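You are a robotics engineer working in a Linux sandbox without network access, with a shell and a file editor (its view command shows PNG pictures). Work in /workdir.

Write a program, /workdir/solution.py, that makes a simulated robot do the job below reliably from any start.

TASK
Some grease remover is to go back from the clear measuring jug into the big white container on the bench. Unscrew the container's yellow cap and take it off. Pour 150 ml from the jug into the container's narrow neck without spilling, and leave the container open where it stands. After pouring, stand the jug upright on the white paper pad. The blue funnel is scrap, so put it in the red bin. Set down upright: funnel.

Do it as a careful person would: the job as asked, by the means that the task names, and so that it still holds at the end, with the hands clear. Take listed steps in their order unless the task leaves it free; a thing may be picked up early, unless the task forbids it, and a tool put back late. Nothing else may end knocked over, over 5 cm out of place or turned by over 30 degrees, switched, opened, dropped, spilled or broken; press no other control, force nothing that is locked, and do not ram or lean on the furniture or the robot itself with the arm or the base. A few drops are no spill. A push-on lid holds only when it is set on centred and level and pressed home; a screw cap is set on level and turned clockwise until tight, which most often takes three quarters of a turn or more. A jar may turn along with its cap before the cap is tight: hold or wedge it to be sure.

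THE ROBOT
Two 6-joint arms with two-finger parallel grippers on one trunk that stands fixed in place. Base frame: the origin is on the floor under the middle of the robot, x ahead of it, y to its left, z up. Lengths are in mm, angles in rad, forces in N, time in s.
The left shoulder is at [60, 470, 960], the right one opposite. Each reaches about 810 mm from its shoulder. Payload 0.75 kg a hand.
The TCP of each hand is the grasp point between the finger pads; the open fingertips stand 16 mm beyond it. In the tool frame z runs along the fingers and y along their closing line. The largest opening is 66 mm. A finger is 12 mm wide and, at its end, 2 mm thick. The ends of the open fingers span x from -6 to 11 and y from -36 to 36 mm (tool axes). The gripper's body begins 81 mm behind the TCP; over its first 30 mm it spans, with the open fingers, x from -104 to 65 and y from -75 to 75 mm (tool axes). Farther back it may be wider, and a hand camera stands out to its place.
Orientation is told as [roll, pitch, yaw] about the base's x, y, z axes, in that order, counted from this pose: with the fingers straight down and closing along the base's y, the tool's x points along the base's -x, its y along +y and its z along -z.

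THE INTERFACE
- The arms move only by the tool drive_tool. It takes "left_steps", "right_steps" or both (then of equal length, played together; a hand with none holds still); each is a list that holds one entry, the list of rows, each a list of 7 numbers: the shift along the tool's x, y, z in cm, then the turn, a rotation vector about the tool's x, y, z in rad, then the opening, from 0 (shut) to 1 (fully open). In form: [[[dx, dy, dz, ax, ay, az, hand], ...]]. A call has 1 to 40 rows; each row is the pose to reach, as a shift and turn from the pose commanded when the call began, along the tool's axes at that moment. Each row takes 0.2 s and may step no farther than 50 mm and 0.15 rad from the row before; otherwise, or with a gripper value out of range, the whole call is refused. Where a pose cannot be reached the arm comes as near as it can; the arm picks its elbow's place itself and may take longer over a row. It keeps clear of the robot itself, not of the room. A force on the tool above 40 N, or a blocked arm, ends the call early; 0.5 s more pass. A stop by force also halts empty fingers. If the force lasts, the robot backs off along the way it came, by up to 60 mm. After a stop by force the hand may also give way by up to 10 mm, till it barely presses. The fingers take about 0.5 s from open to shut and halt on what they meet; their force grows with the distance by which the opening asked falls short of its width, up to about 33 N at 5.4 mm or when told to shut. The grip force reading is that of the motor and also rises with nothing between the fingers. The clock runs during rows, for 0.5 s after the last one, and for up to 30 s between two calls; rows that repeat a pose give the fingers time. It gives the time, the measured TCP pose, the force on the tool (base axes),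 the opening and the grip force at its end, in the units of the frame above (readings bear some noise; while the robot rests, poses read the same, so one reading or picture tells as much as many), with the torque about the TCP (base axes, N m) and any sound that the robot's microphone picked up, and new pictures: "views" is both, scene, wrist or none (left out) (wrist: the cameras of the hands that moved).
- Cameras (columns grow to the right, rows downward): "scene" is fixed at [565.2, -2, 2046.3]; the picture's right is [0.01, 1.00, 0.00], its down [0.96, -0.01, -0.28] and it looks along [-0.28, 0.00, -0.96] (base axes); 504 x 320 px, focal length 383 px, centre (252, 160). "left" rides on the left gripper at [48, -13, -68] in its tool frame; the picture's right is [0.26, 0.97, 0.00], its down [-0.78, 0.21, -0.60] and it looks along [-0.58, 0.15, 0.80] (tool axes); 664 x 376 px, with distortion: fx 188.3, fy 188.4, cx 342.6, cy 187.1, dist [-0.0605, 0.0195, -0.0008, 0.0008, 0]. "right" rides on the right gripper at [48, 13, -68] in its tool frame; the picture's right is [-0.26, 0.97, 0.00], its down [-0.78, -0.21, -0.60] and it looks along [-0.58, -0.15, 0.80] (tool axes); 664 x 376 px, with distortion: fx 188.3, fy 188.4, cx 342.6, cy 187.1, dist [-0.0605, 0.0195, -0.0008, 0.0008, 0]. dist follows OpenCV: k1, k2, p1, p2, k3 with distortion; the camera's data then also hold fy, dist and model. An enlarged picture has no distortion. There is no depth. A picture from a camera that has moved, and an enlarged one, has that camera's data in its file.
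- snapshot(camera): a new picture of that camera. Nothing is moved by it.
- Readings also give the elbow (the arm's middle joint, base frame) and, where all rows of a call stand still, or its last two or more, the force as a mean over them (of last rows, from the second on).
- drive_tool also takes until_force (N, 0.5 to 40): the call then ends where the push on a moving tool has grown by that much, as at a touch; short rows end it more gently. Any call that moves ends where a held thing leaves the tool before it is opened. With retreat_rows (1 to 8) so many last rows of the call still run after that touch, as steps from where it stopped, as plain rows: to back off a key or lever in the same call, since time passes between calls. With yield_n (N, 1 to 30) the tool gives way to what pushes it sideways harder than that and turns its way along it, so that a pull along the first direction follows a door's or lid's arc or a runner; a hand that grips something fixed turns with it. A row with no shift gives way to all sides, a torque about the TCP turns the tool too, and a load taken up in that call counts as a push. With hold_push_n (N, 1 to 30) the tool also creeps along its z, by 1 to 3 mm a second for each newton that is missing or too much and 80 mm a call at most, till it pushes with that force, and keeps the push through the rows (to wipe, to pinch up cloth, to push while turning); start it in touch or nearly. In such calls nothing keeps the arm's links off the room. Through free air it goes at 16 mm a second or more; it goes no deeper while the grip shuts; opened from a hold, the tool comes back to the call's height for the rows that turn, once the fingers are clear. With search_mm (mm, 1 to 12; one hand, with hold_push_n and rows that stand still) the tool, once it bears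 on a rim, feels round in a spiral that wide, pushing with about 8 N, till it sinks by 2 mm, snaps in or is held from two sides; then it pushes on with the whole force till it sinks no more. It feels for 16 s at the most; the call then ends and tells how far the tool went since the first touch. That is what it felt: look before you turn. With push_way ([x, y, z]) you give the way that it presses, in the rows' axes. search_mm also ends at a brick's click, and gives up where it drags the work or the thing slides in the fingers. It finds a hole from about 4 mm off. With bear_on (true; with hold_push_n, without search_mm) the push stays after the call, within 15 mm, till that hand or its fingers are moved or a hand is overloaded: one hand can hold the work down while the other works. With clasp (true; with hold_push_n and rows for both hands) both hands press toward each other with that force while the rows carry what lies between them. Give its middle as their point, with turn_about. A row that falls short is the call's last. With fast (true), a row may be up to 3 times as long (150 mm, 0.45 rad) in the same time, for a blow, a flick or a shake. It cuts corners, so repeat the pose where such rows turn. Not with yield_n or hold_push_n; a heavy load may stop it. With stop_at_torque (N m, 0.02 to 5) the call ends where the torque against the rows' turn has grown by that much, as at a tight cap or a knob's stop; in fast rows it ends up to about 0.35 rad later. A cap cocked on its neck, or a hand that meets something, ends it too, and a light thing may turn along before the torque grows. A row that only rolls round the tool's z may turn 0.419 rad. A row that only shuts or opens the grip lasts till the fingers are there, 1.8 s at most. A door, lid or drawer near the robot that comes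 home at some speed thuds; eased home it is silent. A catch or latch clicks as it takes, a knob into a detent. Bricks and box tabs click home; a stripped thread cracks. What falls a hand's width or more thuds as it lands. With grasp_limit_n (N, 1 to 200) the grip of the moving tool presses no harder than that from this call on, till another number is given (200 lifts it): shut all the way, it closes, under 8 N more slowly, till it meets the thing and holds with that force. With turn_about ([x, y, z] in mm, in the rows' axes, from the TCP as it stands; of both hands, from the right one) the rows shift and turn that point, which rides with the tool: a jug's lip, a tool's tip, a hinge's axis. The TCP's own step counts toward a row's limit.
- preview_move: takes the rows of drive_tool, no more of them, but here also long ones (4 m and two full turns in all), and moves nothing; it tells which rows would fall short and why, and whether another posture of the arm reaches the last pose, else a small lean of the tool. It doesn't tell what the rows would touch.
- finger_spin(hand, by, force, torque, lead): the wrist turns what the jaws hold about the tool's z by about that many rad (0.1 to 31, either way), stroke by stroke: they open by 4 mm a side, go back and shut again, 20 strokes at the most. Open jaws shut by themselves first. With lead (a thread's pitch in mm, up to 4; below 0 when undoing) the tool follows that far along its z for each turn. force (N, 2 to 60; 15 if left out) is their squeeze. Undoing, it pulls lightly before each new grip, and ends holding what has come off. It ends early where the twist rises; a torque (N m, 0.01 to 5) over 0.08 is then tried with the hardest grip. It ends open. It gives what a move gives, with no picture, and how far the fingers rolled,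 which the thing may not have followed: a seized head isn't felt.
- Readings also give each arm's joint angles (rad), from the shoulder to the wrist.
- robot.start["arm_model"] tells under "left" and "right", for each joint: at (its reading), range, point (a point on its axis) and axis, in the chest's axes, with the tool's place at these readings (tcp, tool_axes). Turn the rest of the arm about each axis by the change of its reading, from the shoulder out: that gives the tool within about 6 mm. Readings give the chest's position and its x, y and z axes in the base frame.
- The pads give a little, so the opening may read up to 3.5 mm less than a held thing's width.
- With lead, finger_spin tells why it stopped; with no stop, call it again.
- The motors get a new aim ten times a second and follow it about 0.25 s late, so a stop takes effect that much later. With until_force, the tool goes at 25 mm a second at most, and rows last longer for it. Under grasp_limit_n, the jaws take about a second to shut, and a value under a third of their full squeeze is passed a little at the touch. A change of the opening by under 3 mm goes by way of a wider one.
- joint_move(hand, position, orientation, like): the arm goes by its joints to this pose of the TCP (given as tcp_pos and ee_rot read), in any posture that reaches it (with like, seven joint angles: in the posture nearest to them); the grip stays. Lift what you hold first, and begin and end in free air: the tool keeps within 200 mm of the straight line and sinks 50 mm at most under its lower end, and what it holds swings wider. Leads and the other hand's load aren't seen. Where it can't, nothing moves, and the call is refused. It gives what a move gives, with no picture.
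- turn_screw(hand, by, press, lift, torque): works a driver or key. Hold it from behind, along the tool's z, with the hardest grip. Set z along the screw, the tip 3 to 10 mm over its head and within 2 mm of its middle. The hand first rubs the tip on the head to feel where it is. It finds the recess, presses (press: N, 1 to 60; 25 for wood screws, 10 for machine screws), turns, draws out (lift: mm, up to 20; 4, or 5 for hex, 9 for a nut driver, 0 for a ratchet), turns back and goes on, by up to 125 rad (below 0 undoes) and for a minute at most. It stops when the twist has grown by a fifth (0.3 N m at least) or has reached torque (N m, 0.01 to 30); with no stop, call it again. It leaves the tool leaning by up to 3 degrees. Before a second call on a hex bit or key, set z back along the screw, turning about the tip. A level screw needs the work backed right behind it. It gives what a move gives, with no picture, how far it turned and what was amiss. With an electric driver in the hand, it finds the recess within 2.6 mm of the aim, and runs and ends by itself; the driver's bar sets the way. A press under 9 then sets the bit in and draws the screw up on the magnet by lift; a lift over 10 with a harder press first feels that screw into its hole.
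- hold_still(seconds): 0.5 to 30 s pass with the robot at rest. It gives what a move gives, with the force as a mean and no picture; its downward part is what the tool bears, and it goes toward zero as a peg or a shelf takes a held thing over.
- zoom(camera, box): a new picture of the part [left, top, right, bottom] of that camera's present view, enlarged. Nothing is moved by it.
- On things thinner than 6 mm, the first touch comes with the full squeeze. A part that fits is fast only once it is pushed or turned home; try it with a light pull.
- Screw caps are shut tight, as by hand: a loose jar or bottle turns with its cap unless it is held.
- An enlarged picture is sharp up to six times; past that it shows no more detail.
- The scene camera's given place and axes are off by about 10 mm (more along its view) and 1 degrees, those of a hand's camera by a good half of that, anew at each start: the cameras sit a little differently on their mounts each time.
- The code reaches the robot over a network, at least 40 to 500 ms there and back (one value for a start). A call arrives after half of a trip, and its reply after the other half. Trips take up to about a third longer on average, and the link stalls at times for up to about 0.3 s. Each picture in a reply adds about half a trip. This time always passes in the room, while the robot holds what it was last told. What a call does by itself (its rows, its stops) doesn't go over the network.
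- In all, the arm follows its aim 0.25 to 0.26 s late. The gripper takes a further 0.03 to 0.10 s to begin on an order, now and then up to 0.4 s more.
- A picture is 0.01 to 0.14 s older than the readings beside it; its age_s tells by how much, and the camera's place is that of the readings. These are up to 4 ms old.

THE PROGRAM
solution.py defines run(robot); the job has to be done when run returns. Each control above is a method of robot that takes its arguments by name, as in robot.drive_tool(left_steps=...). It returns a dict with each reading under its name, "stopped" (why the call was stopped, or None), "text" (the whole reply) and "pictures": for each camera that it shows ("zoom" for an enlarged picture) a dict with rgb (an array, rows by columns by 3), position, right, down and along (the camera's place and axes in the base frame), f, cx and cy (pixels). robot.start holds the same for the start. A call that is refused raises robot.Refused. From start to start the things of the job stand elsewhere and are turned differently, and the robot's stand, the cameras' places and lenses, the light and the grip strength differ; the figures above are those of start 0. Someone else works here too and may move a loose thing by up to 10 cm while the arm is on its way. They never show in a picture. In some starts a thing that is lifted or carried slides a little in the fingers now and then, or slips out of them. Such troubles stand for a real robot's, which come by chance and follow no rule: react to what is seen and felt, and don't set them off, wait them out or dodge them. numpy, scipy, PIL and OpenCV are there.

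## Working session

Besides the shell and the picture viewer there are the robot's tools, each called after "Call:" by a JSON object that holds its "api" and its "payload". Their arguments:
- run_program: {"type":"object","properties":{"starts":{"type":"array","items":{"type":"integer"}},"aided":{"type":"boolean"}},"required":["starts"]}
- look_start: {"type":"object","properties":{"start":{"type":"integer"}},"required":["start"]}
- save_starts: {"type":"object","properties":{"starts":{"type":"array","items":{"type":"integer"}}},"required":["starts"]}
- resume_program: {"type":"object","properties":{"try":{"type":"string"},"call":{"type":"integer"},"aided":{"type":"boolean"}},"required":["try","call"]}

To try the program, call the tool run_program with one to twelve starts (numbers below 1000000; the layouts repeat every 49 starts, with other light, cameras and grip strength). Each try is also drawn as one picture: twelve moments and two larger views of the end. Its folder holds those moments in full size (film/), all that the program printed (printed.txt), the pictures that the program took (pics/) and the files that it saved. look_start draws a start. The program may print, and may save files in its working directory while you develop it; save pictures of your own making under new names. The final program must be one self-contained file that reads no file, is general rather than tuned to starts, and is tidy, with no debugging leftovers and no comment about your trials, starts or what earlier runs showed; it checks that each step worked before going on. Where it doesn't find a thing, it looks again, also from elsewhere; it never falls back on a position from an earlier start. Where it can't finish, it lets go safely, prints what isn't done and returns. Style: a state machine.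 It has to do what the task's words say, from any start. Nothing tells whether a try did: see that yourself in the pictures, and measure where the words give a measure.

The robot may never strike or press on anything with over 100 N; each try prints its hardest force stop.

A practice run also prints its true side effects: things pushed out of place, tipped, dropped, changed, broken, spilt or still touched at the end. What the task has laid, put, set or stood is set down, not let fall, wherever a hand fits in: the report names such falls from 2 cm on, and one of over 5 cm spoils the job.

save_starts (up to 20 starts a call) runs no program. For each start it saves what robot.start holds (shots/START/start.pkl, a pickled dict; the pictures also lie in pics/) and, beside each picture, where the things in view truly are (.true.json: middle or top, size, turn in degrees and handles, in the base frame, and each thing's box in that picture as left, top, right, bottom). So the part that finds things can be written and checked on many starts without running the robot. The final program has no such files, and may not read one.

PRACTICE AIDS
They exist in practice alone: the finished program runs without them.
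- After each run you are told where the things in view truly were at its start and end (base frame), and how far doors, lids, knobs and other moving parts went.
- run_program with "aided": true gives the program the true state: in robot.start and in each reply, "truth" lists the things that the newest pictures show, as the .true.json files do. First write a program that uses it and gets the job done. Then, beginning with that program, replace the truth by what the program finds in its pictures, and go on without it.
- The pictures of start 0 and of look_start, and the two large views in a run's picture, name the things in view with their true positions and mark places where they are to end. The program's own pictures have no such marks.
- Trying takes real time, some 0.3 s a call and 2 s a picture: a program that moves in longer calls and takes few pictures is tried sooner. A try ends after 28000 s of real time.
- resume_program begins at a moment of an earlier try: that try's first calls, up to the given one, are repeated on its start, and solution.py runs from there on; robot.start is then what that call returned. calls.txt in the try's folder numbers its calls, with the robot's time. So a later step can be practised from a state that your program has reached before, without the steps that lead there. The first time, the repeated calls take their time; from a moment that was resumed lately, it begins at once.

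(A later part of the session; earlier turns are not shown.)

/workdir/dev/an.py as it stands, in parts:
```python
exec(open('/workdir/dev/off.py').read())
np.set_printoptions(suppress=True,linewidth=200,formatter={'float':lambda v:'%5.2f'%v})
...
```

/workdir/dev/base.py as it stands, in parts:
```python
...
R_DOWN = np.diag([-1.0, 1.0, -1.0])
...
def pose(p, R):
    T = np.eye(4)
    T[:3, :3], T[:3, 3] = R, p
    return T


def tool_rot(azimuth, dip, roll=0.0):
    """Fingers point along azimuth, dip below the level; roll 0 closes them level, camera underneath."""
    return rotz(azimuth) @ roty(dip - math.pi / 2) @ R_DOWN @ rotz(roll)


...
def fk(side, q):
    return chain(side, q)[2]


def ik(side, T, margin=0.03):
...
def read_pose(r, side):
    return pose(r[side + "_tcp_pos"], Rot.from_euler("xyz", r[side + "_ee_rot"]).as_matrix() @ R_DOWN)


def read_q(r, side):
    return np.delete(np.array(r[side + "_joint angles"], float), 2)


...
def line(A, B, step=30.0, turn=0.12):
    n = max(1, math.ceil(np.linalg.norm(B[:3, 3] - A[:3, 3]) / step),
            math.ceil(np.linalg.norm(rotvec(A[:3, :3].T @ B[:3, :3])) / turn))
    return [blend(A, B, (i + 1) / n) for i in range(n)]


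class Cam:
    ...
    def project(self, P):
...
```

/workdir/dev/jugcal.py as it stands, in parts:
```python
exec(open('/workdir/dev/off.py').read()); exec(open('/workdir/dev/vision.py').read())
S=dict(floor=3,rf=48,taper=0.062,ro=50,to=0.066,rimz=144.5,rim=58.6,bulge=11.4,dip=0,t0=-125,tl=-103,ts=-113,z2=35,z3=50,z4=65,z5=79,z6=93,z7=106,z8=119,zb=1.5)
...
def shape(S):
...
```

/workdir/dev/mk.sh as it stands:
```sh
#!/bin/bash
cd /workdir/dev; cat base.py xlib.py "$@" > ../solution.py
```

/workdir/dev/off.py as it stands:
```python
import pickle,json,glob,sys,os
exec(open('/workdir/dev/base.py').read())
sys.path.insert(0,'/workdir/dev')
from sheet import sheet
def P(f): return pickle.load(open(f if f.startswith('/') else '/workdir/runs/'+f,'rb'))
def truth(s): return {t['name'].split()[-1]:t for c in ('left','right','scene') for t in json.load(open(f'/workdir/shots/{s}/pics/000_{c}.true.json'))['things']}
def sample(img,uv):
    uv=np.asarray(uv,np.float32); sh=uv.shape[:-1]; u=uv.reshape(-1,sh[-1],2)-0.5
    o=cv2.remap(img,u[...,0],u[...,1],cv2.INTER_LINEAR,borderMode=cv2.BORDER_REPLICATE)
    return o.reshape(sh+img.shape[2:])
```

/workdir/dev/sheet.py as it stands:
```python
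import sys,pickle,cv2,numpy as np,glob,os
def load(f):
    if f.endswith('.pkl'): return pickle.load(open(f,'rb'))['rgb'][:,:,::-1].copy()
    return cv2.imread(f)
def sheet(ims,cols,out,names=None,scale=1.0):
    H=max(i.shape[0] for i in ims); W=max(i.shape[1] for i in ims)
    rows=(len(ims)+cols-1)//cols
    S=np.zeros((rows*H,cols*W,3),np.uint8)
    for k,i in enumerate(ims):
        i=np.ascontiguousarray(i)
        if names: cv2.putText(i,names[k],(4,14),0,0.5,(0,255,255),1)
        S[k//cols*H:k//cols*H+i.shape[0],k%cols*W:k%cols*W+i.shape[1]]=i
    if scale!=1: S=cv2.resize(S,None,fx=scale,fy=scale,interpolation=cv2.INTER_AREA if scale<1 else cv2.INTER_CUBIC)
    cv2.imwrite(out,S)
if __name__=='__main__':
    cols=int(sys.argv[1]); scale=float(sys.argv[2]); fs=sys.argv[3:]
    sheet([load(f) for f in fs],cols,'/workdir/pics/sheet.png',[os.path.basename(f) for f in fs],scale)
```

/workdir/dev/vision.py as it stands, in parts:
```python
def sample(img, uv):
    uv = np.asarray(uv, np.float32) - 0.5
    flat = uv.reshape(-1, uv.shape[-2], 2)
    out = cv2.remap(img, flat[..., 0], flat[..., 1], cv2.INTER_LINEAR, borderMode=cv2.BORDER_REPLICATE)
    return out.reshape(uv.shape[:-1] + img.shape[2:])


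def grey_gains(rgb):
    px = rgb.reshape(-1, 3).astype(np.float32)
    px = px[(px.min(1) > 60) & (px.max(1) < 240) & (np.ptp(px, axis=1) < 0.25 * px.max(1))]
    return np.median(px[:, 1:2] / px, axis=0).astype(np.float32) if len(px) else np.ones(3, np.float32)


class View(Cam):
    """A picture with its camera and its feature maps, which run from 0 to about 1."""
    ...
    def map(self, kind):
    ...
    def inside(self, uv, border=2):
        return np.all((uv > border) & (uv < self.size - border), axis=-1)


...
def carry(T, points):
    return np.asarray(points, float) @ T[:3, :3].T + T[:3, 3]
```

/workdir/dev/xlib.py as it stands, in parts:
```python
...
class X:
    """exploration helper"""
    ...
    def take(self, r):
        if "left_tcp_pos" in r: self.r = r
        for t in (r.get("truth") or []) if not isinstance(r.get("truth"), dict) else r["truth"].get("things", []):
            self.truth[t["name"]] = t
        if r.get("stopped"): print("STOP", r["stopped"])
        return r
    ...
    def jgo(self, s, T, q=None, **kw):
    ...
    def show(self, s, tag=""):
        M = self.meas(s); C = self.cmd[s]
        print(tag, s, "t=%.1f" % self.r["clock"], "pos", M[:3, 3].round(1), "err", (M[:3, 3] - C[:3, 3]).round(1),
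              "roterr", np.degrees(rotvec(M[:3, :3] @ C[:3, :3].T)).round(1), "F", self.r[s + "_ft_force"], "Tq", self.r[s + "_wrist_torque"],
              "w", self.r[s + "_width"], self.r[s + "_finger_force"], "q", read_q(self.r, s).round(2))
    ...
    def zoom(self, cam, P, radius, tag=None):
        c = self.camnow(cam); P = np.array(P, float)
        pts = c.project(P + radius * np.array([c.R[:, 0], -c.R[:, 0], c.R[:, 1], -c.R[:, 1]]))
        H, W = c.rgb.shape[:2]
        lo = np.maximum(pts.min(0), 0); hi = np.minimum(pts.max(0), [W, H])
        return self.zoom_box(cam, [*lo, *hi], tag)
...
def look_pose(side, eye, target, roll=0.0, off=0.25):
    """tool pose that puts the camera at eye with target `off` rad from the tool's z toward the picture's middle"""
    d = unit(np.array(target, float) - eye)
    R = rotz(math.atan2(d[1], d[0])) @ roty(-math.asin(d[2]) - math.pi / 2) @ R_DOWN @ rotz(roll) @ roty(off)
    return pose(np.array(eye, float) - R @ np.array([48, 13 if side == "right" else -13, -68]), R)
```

View /workdir/pics/sheet.png

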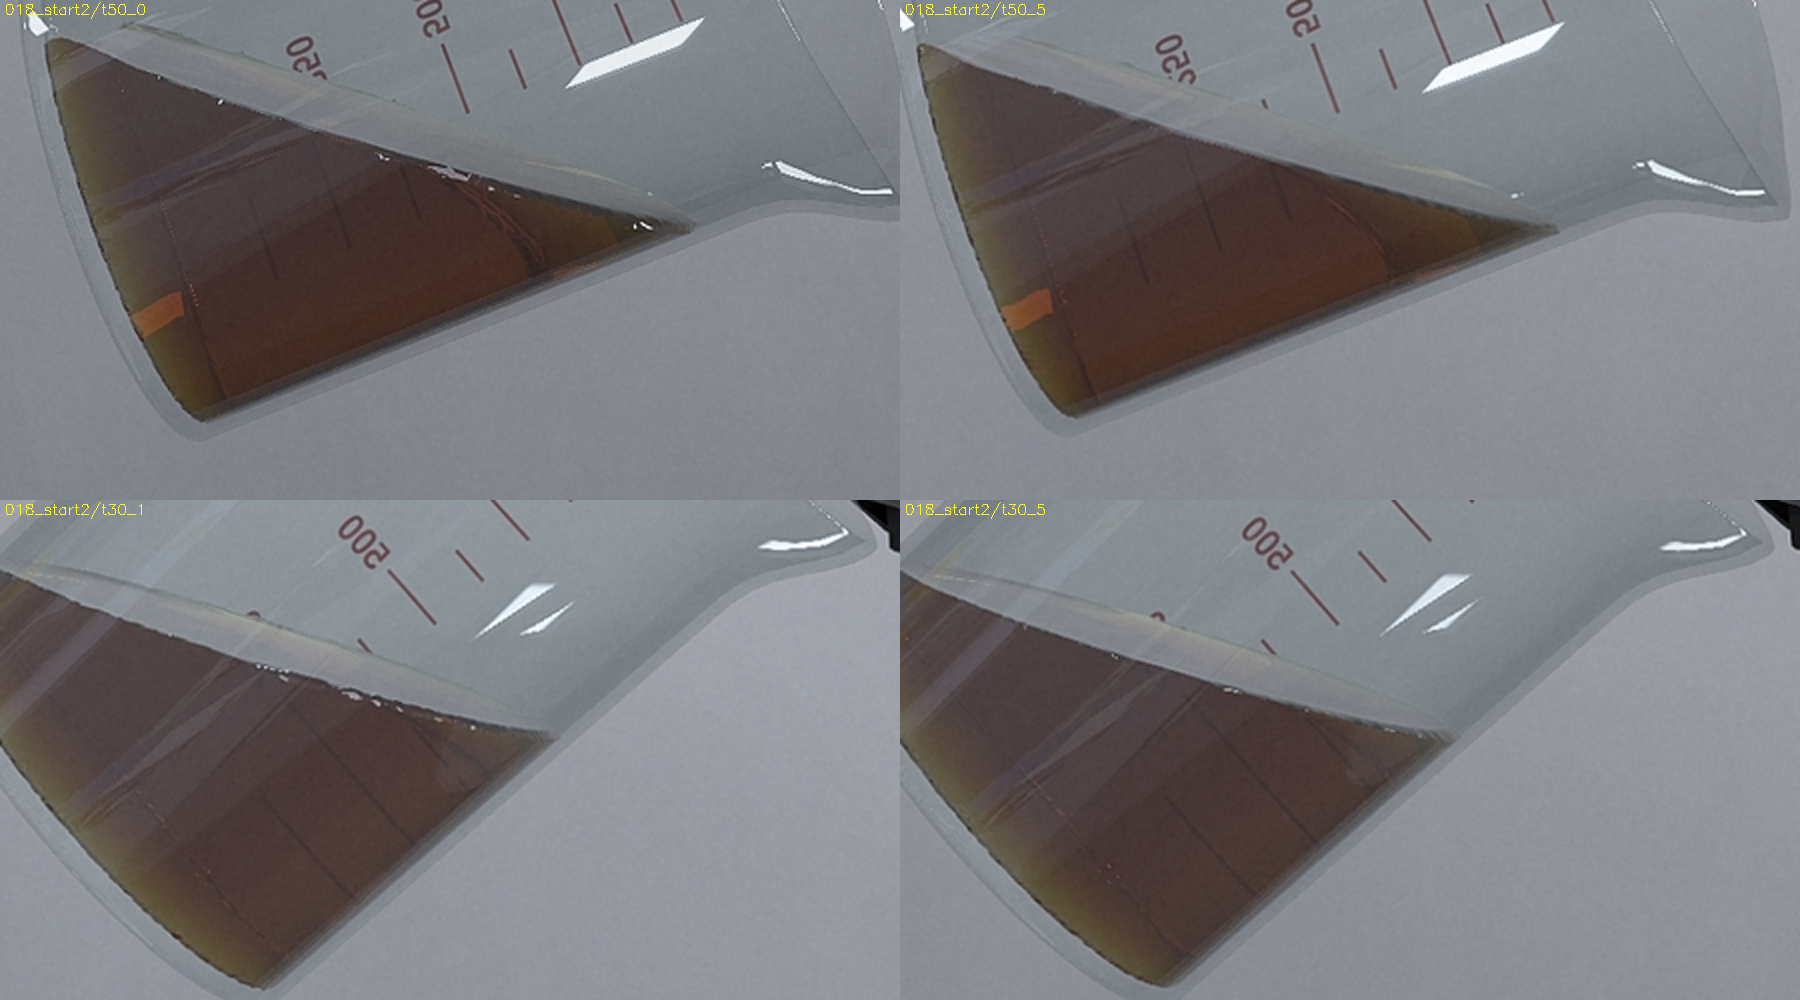

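```bash
cd /workdir/dev; cat > e15.py <<'E'

def run(robot):
    np.set_printoptions(suppress=True)
    x = X(robot)
    T = pose([420, -170, 1180], tool_rot(0, 0)); x.jgo("right", T); x.show("right"); print(ik("right", T))
    mid = T[:3, 3] - 110 * T[:3, 2]
    x.jgo("left", look_pose("left", mid + [0, 380, 0], mid, off=0.3)); x.show("left")
    x.zoom("left", mid, 130, "side"); x.zoom("scene", mid, 130, "top"); x.zoom("left", [60, -470, 900], 200, "base"); x.zoom("scene", [100, -470, 900], 200, "base_top")
    q = read_q(x.r, "right")
    for q1 in ([0.3, -0.2, 1.9, 0.5, 0.9, -0.3], [0.2, -0.3, 2.1, -0.4, -0.7, 0.6], [0.3, -0.2, 1.9, 1.5, 0.8, -1.6], [0.2, -0.3, 2.0, 0.0, -0.8, 0.0]):
        t0 = x.r["clock"]; x.jgo("right", fk("right", q1), np.array(q1)); print(q1, read_q(x.r, "right"), x.r["clock"] - t0)
    q1 = [0.5, -0.2, 1.7, 1.5, 1.0, -1.6]; T = fk("right", q1); t0 = x.r["clock"]
    r = x.take(robot.joint_move(hand="right", position=T[:3, 3].tolist(), orientation=Rot.from_matrix(T[:3, :3] @ R_DOWN.T).as_euler("xyz").tolist(), like=q1[:2] + [0] + q1[2:]))
    print(read_q(x.r, "right"), x.r["clock"] - t0, r["text"][:300])
E
./mk.sh e15.py
```

```text
(no output)
```

Call:
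{"api": "run_program", "payload": {"starts": [2], "aided": true}}

```text
start 2: the program ran to its end; ended at 28 s after 11 calls; force stops 0; side effects: none; picture: runs/020_start2/film.png
truly, at the start (base frame, mm): grease remover container middle [309.0, 50.0, 941.0], turned 90.0 degrees; measuring jug middle [309.0, -240.0, 872.0], turned -90.0 degrees; inspection pad middle [522.0, -287.0, 804.0], turned -95.0 degrees; funnel middle [337.0, 340.0, 862.0], turned 154.0 degrees; reject bin top [464.0, 10.0, 804.0], turned 0.0 degrees; steel ring middle [607.0, 490.0, 893.0], turned -20.0 degrees; air valve middle [592.0, -450.0, 860.0], turned to 0.0 degrees (shut 0.0, open 90.0); lid middle [309.0, 50.0, 1075.0], turned 90.0 degrees
truly, at the end (base frame, mm): grease remover container middle [309.0, 50.0, 941.0], turned 90.0 degrees; measuring jug middle [309.0, -240.0, 872.0], turned -90.0 degrees; inspection pad middle [522.0, -287.0, 804.0], turned -95.0 degrees; funnel middle [337.0, 340.0, 862.0], turned 154.0 degrees; reject bin top [464.0, 10.0, 804.0], turned 0.0 degrees; lid middle [309.0, 50.0, 1075.0], turned 90.0 degrees; reject bin middle [464.0, 10.0, 862.0], turned 0.0 degrees; height gauge lever middle [607.0, 7.0, 938.0], turned to -0.0 degrees (shut 0.0, open 60.0)
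truly, parts that move: air valve turns from 0 (shut) to 90 (open) degrees: 0 at the start, 0 to 0 on the way, 0 at the end; height gauge lever turns from 0 (shut) to 60 (open) degrees: -0 at the start, -0 to -0 on the way, -0 at the end; gauge platen slides from 0 (shut) to 55 (open) mm: -0 at the start, -0 to -0 on the way, -0 at the end; emergency stop button slides from 0 (shut) to 8 (open) mm: 0 at the start, 0 to 0 on the way, 0 at the end; belt speed dial turns from 0 (shut) to 120 (open) degrees: 60 at the start, 60 to 60 on the way, 60 at the end; tool drawer slides from 0 (shut) to 360 (open) mm: 0 at the start, 0 to 0 on the way, 0 at the end; reset button slides from 0 (shut) to 4 (open) mm: -0 at the start, -0 to -0 on the way, -0 at the end
 right t=4.6 pos [ 419.9 -172.1 1183.5] err [-0.1 -2.1  3.5] roterr [-0.1 -0.1 -0.7] F [0.5, 2.4, 6.1] Tq [0.03, 0.03, -0.31] w 66.0 0.1 q [ 1.08 -0.03  1.86 -1.71  1.11  1.86]
[array([ 1.08006078, -0.02704952,  1.87312449, -1.71502767,  1.10007304,
        1.88071915]), array([ 1.08006078, -0.02704952,  1.87312449,  1.42656498, -1.10007304,
       -1.26087351])]
 left t=9.4 pos [ 321.8  132.2 1206.1] err [-1.2  1.3  0.3] roterr [ 0.9 -0.6  0.1] F [1.9, 2.4, 5.8] Tq [0.17, 0.06, -0.42] w 66.0 0.2 q [ 0.52 -0.2   1.76  1.21  1.08 -1.4 ]
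[0.3, -0.2, 1.9, 0.5, 0.9, -0.3] [ 0.305 -0.183  1.895  0.48   0.904 -0.286] 4.9
[0.2, -0.3, 2.1, -0.4, -0.7, 0.6] [ 0.202 -0.281  2.091 -0.405 -0.681  0.6  ] 3.3999999999999986
[0.3, -0.2, 1.9, 1.5, 0.8, -1.6] [ 0.293 -0.204  1.909  1.485  0.796 -1.599] 4.199999999999999
[0.2, -0.3, 2.0, 0.0, -0.8, 0.0] [ 0.202 -0.283  1.998  0.007 -0.787 -0.01 ] 3.8000000000000007
[ 0.497 -0.201  1.716  1.491  0.995 -1.597] 2.8000000000000007 clock: 28.5
left_tcp_pos: [321.9, 131.0, 1203.4]
left_ee_rot: [0.014, -1.255, -1.583]
left_ft_force: [-1.3, 2.2, 1.2]
left_wrist_torque: [0.05, 0.02, -0.13]
left_width: 66.0
left_finger_force: 0.0
left_joint angles: [0.518, -0.192, 0.0, 1.765, 1.21, 1.077, -1.4]
left_elbow: [61.0, 468.9, 1265.9]
rig
```

```bash
cd /workdir/dev; python3 - <<'E'
exec(open('/workdir/dev/off.py').read()); exec(open('/workdir/dev/vision.py').read())
ims=[]
def grid(d,fn,a,b,step=50):
    c=Cam(d); A,B=np.meshgrid(a,b); im=sample(c.rgb,c.project(fn(A,B)))[:,:,::-1].copy()
    for i,v in enumerate(a):
        if abs(v%step)<1e-6: cv2.line(im,(i,0),(i,len(b)),(0,255,0),1); cv2.putText(im,'%d'%v,(i+2,12),0,.4,(0,255,255))
    for i,v in enumerate(b):
        if abs(v%step)<1e-6: cv2.line(im,(0,i),(len(a),i),(0,255,0),1); cv2.putText(im,'%d'%v,(2,i-2),0,.4,(0,255,255))
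    return im
d=P('020_start2/side.pkl'); T=read_pose(d['reading'],'right')
ims.append(grid(d,lambda A,B:carry(T,np.stack([B,0*A,A],-1)),np.arange(-300,60,.5),np.arange(-130,110,.5)))
ims.append(grid(P('020_start2/top.pkl'),lambda A,B:carry(T,np.stack([0*A,B,A],-1)),np.arange(-300,60,.5),np.arange(-120,120,.5)))
ims.append(grid(P('020_start2/base.pkl'),lambda A,B:np.stack([A,0*A-470,B],-1),np.arange(-300,420,1.),np.arange(1200,720,-1.),100))
ims.append(grid(P('020_start2/base_top.pkl'),lambda A,B:np.stack([A,B,0*A+850],-1),np.arange(-260,460,1.),np.arange(-230,-710,-1.),100))
sheet(ims,2,'/workdir/pics/sheet.png')
E
```

```text
(no output)
```

View /workdir/pics/sheet.png

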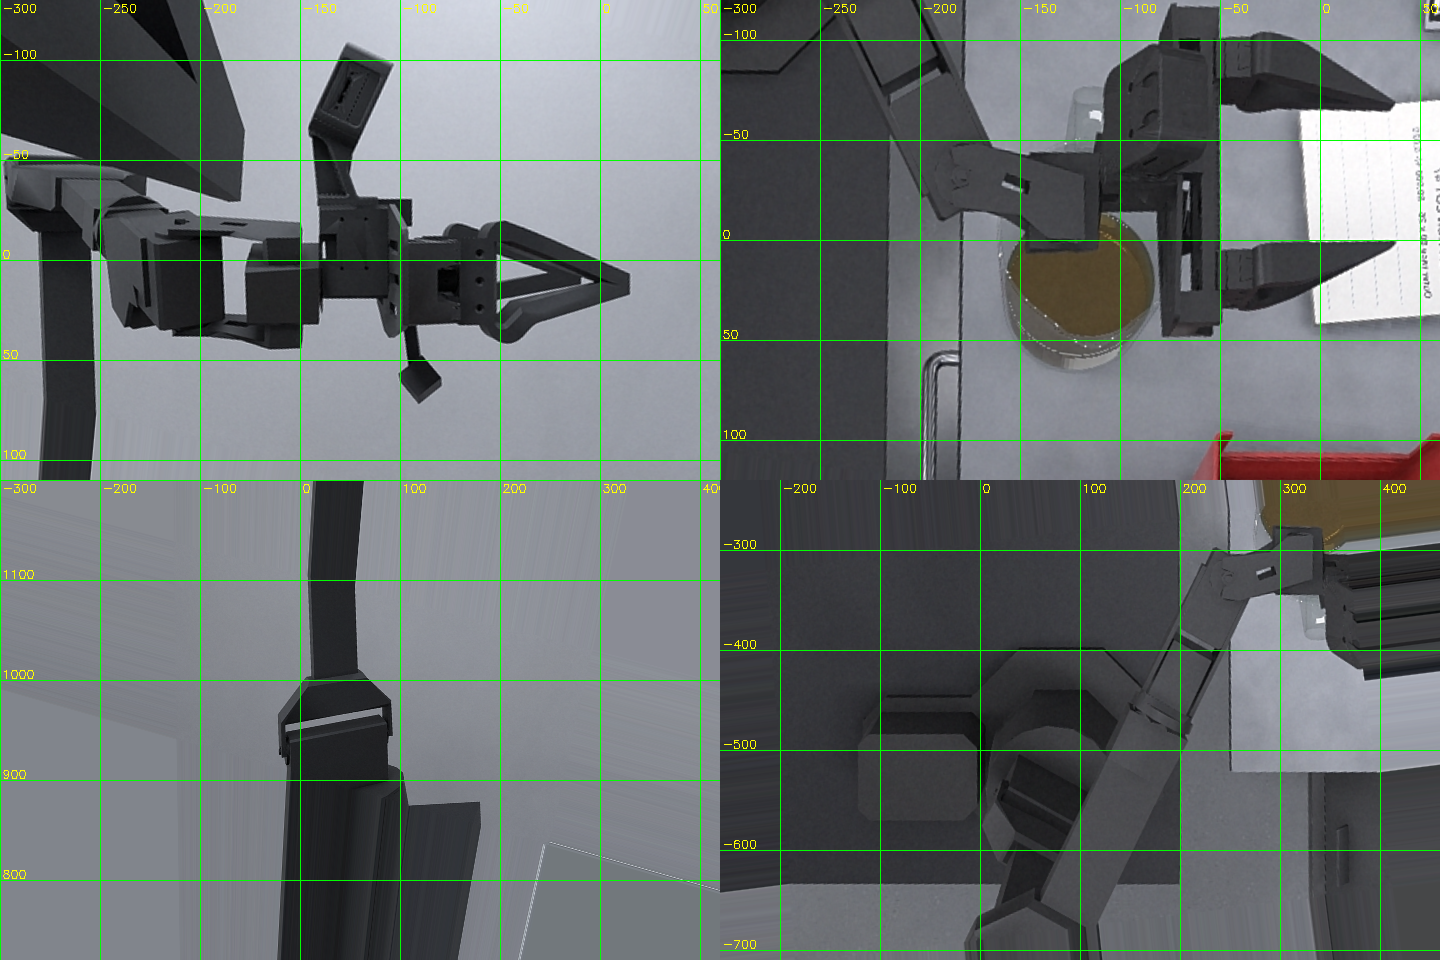

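```bash
cd /workdir/dev; python3 - <<'E'
exec(open('/workdir/dev/off.py').read())
t=truth(2)
for k in ('container','jug','pad','funnel','bin','lid'): print({a:b for a,b in t[k].items() if a not in('box',)})
ims=[]
for s in (1,6,19,27):
    for n in ('con','jug','pad','bin','fun'):
        im=P('006_start%d/s_%s.pkl'%(s,n))['rgb'][:,:,::-1]; w=im.shape[1]; ims.append(im[:,max(0,w//2-190):w//2+190])
sheet(ims,5,'/workdir/pics/sheet.png')
E
```

```text
{'name': 'grease remover container', 'centre': [309.0, 50.0, 941.0], 'size': [185.0, 128.0, 283.0], 'yaw': 90.0, 'tilt': 0, 'foot_top_z': [800.0, 1083.0], 'handles': [[309.0, 127.0, 982.0]]}
{'name': 'measuring jug', 'centre': [309.0, -240.0, 872.0], 'size': [173.0, 120.0, 145.0], 'yaw': -90.0, 'tilt': 0, 'foot_top_z': [800.0, 945.0], 'handles': [[309.0, -320.0, 880.0]]}
{'name': 'inspection pad', 'centre': [522.0, -287.0, 804.0], 'size': [148.0, 105.0, 9.0], 'yaw': -95.0, 'tilt': 0, 'foot_top_z': [800.0, 809.0]}
{'name': 'funnel', 'centre': [337.0, 340.0, 862.0], 'size': [135.0, 115.0, 125.0], 'yaw': 154.0, 'tilt': 0, 'foot_top_z': [800.0, 925.0]}
{'name': 'reject bin', 'top': [464.0, 10.0, 804.0], 'size': [136.0, 221.0], 'yaw': 0.0}
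{'name': 'lid', 'centre': [309.0, 50.0, 1075.0], 'size': [48.0, 48.0, 22.0], 'yaw': 90.0, 'tilt': 0, 'foot_top_z': [1064.0, 1086.0]}
```

View /workdir/pics/sheet.png

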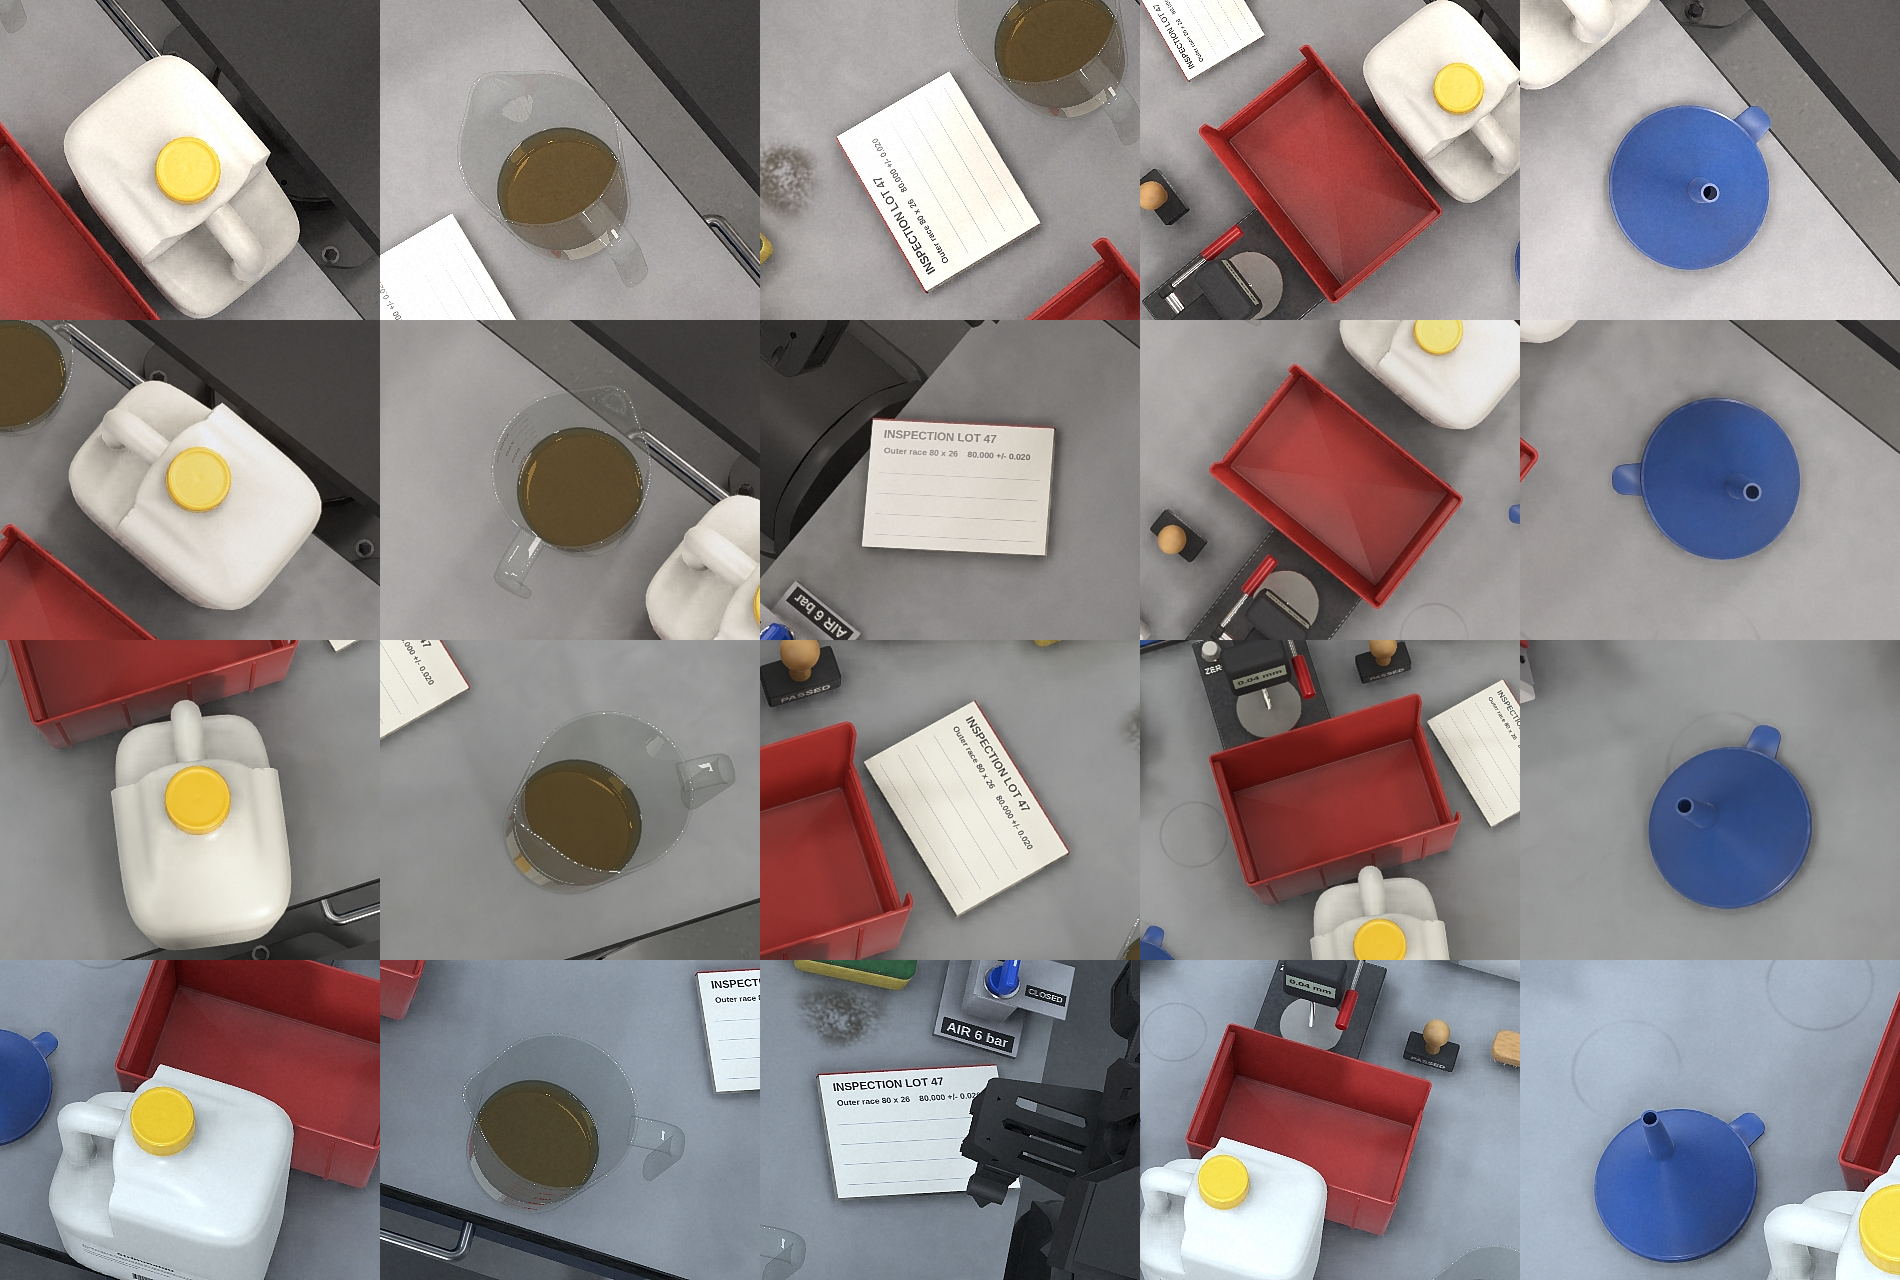

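```bash
cd /workdir/dev; cat > cand.py <<'E'


def disc(radius, size):
    k = np.hypot(*np.mgrid[-size:size + 1, -size:size + 1]) <= radius
    return k.astype(np.float32)


def spots(view, name, count=3):
    """The likeliest places of a thing: patches of its colour and size that stand out from what is round them."""
    kind, z, inner, outer, area = LOOKS[name]
    x, y = np.meshgrid(np.arange(80.0, 860, 4), np.arange(-720.0, 660, 4), indexing="ij")
    grid = np.stack([x, y, np.full(x.shape, z)], -1)
    uv = view.project(grid)
    flat = sample(view.map(kind), uv)
    size = int(outer / 4) + 4
    middle, rest = disc(inner / 4, size), disc(size, size) - disc(outer / 4, size)
    score = cv2.filter2D(flat, -1, middle / middle.sum() - rest / rest.sum())
    if name in ("container", "open container"):
        score += cv2.filter2D(sample(view.map("white"), uv), -1, rest / rest.sum())
    allowed = (x > area[0]) & (x < area[1]) & (y > area[2]) & (y < area[3])
    score[~(allowed & view.inside(uv) & ((grid - view.p) @ view.R[:, 2] > 50))] = -np.inf
    found = []
    while len(found) < count and np.isfinite(score.max()):
        found.append(grid.reshape(-1, 3)[score.argmax()])
        score[np.linalg.norm(grid - found[-1], axis=-1) < 80] = -np.inf
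    return found


LOOKS = {
    "container": ("yellow", 1082, 20, 28, (160, 560, -220, 280)),
    "jug": ("brown", 830, 48, 62, (170, 580, -480, 0)),
    "pad": ("white", 809, 50, 95, (250, 760, -620, 0)),
    "funnel": ("blue", 815, 50, 70, (170, 690, 50, 540)),
    "bin": ("red", 860, 80, 140, (300, 740, -200, 240)),
}
E
cat > tc.py <<'E'
__name__='x'; exec(open('/workdir/dev/tj.py').read()); exec(open('cand.py').read())
L=json.load(open('layouts.json'))
for s in range(39):
    d=pickle.load(open(f'/workdir/shots/{s}/start.pkl','rb'))['pictures']['scene']; v=View(d,grey_gains(d['rgb'])); out=[]
    for n in LOOKS:
        e=[np.linalg.norm(p[:2]-L[str(s)][n][:2]) for p in spots(v,n,4)]; k=int(np.argmin(e))
        if k or e[k]>45: out.append((n,k,round(e[k])))
    if out: print(s,out)
E
python3 tc.py
```

```text
0 [('pad', 3, 193)]
1 [('pad', 1, 72)]
2 [('pad', 2, 54), ('bin', 0, 50)]
3 [('jug', 0, 51), ('pad', 2, 40), ('bin', 0, 60)]
4 [('pad', 1, 16)]
5 [('pad', 2, 36)]
6 [('pad', 2, 7)]
9 [('pad', 1, 9)]
10 [('pad', 2, 38)]
11 [('pad', 1, 28)]
12 [('pad', 2, 39)]
13 [('pad', 3, 43)]
15 [('pad', 2, 42)]
16 [('pad', 2, 208)]
17 [('jug', 0, 61), ('pad', 1, 43), ('funnel', 0, 54)]
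20 [('pad', 3, 208)]
21 [('pad', 0, 155)]
22 [('pad', 1, 5)]
24 [('pad', 2, 114)]
25 [('pad', 1, 180)]
26 [('pad', 2, 22)]
27 [('pad', 2, 199)]
29 [('jug', 0, 45)]
30 [('pad', 2, 25)]
32 [('pad', 2, 23)]
33 [('jug', 0, 45)]
34 [('pad', 1, 44)]
35 [('pad', 3, 75)]
36 [('pad', 2, 147)]
37 [('pad', 2, 4)]
38 [('pad', 1, 39)]
```

```bash
cd /workdir; ls; ls dev; wc -l dev/*.py; cat dev/base.py
```

```text
dev
pics
runs
shots
solution.py
start0
S.json
X.pkl
X3.pkl
an.py
base.py
cand.py
colors.py
e1.py
e10.py
e11.py
e12.py
e13.py
e14.py
e15.py
e2.py
e3.py
e4.py
e5.py
e6.py
e7.py
e8.py
e9.py
fr.py
fr2.py
jc3.py
jug.py
jugcal.py
jugcal2.py
jugshape.py
lay.py
layouts.json
mk.sh
off.py
pourlib.py
sheet.py
tc.py
tj.py
tn.py
tp.py
track.py
vis0.py
vision.py
xlib.py
xv.py
    9 dev/an.py
  146 dev/base.py
   35 dev/cand.py
   15 dev/colors.py
   21 dev/e1.py
   30 dev/e10.py
   13 dev/e11.py
   15 dev/e12.py
   15 dev/e13.py
   15 dev/e14.py
   14 dev/e15.py
   17 dev/e2.py
    9 dev/e3.py
   17 dev/e4.py
   24 dev/e5.py
   19 dev/e6.py
   22 dev/e7.py
   22 dev/e8.py
   13 dev/e9.py
   23 dev/fr.py
   15 dev/fr2.py
   27 dev/jc3.py
   65 dev/jug.py
   52 dev/jugcal.py
   49 dev/jugcal2.py
   31 dev/jugshape.py
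   11 dev/lay.py
   10 dev/off.py
   24 dev/pourlib.py
   17 dev/sheet.py
    8 dev/tc.py
   25 dev/tj.py
   14 dev/tn.py
   18 dev/tp.py
   47 dev/track.py
  101 dev/vis0.py
  155 dev/vision.py
   83 dev/xlib.py
   36 dev/xv.py
 1282 total
import math
import numpy as np
import cv2
from scipy.optimize import brentq
from scipy.spatial.transform import Rotation as Rot

R_DOWN = np.diag([-1.0, 1.0, -1.0])
UP = np.array([0.0, 0.0, 1.0])
SHOULDER = {"left": np.array([60.0, 470.0, 960.0]), "right": np.array([60.0, -470.0, 960.0])}
UPPER, FORE, HAND, CRANK = 305.9, 300.0, 199.7, 0.1960
Q_LO = np.array([-3.054, -1.815, 0.035, -3.054, -1.832, -3.054])
Q_HI = np.array([3.054, 1.221, 3.106, 3.054, 2.199, 3.054])


def unit(v):
    v = np.asarray(v, float)
    return v / np.linalg.norm(v)


def rot(axis, angle):
    return Rot.from_rotvec(unit(axis) * angle).as_matrix()


def rotz(a):
    return rot([0, 0, 1], a)


def roty(a):
    return rot([0, 1, 0], a)


def rotvec(R):
    return Rot.from_matrix(R).as_rotvec()


def heading(a):
    return np.array([math.cos(a), math.sin(a), 0.0])


def wrap(a):
    return (a + math.pi) % (2 * math.pi) - math.pi


def pose(p, R):
    T = np.eye(4)
    T[:3, :3], T[:3, 3] = R, p
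    return T


def tool_rot(azimuth, dip, roll=0.0):
    """Fingers point along azimuth, dip below the level; roll 0 closes them level, camera underneath."""
    return rotz(azimuth) @ roty(dip - math.pi / 2) @ R_DOWN @ rotz(roll)


def mirror(side):
    s = -1.0 if side == "left" else 1.0
    return np.array([s, 1, 1, s, 1, s])


def chain(side, q):
    q = np.asarray(q) * mirror(side)
    B = rotz(q[0])
    elbow = SHOULDER[side] + B @ roty(q[1] + CRANK) @ UP * UPPER
    F = B @ roty(q[1] + q[2])
    wrist = elbow + F @ UP * FORE
    R = F @ rotz(q[3]) @ roty(q[4]) @ rotz(q[5])
    return elbow, wrist, pose(wrist + R[:, 2] * HAND, R)


def fk(side, q):
    return chain(side, q)[2]


def ik(side, T, margin=0.03):
    w = T[:3, 3] - T[:3, 2] * HAND - SHOULDER[side]
    d = np.linalg.norm(w)
    c = (d * d - UPPER ** 2 - FORE ** 2) / (2 * UPPER * FORE)
    if abs(c) > 0.995:
        return []
    bend = math.acos(c)
    q0 = math.atan2(w[1], w[0])
    q1 = math.atan2(math.hypot(w[0], w[1]), w[2]) - math.atan2(FORE * math.sin(bend), UPPER + FORE * c) - CRANK
    q2 = bend + CRANK
    W = (rotz(q0) @ roty(q1 + q2)).T @ T[:3, :3]
    out = []
    for s in (1, -1):
        q4 = s * math.acos(np.clip(W[2, 2], -1, 1))
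        q3 = math.atan2(s * W[1, 2], s * W[0, 2])
        q5 = math.atan2(s * W[2, 1], -s * W[2, 0])
        q = np.array([q0, q1, q2, q3, q4, q5]) * mirror(side)
        if np.all(q > Q_LO + margin) and np.all(q < Q_HI - margin):
            out.append(q)
    return out


def read_pose(r, side):
    return pose(r[side + "_tcp_pos"], Rot.from_euler("xyz", r[side + "_ee_rot"]).as_matrix() @ R_DOWN)


def read_q(r, side):
    return np.delete(np.array(r[side + "_joint angles"], float), 2)


def blend(A, B, t):
    return pose(A[:3, 3] + t * (B[:3, 3] - A[:3, 3]),
                A[:3, :3] @ Rot.from_rotvec(t * rotvec(A[:3, :3].T @ B[:3, :3])).as_matrix())


def line(A, B, step=30.0, turn=0.12):
    n = max(1, math.ceil(np.linalg.norm(B[:3, 3] - A[:3, 3]) / step),
            math.ceil(np.linalg.norm(rotvec(A[:3, :3].T @ B[:3, :3])) / turn))
    return [blend(A, B, (i + 1) / n) for i in range(n)]


class Cam:
    def __init__(self, pic):
        self.rgb = pic.get("rgb")
        self.p = np.array(pic["position"], float)
        M = np.array([pic["right"], pic["down"], pic["along"]], float).T
        u, _, vt = np.linalg.svd(M)
        self.R = u @ vt
        self.f = np.array([pic["f"], pic.get("fy", pic["f"])], float)
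        self.c = np.array([pic["cx"], pic["cy"]], float)
        self.dist = np.array(pic.get("dist", np.zeros(5)), float)

    def project(self, P):
        X = (np.asarray(P, float) - self.p) @ self.R
        x = X[..., :2] / X[..., 2:]
        k1, k2, p1, p2, _ = self.dist
        r2 = (x ** 2).sum(-1)
        a, b = x[..., 0], x[..., 1]
        g = 1 + k1 * r2 + k2 * r2 * r2
        x = np.stack([a * g + 2 * p1 * a * b + p2 * (r2 + 2 * a * a), b * g + p1 * (r2 + 2 * b * b) + 2 * p2 * a * b], -1)
        return x * self.f + self.c

    def rays(self, uv):
        uv = np.asarray(uv, float)
        x = ((uv - self.c) / self.f).reshape(-1, 1, 2)
        if self.dist.any():
            x = cv2.undistortPoints(x, np.eye(3), self.dist)
        d = np.concatenate([x.reshape(-1, 2), np.ones((len(x), 1))], 1) @ self.R.T
        return d.reshape(uv.shape[:-1] + (3,))

    def on_plane(self, uv, z):
        d = self.rays(uv)
        return self.p + d * ((z - self.p[2]) / d[..., 2:])
```

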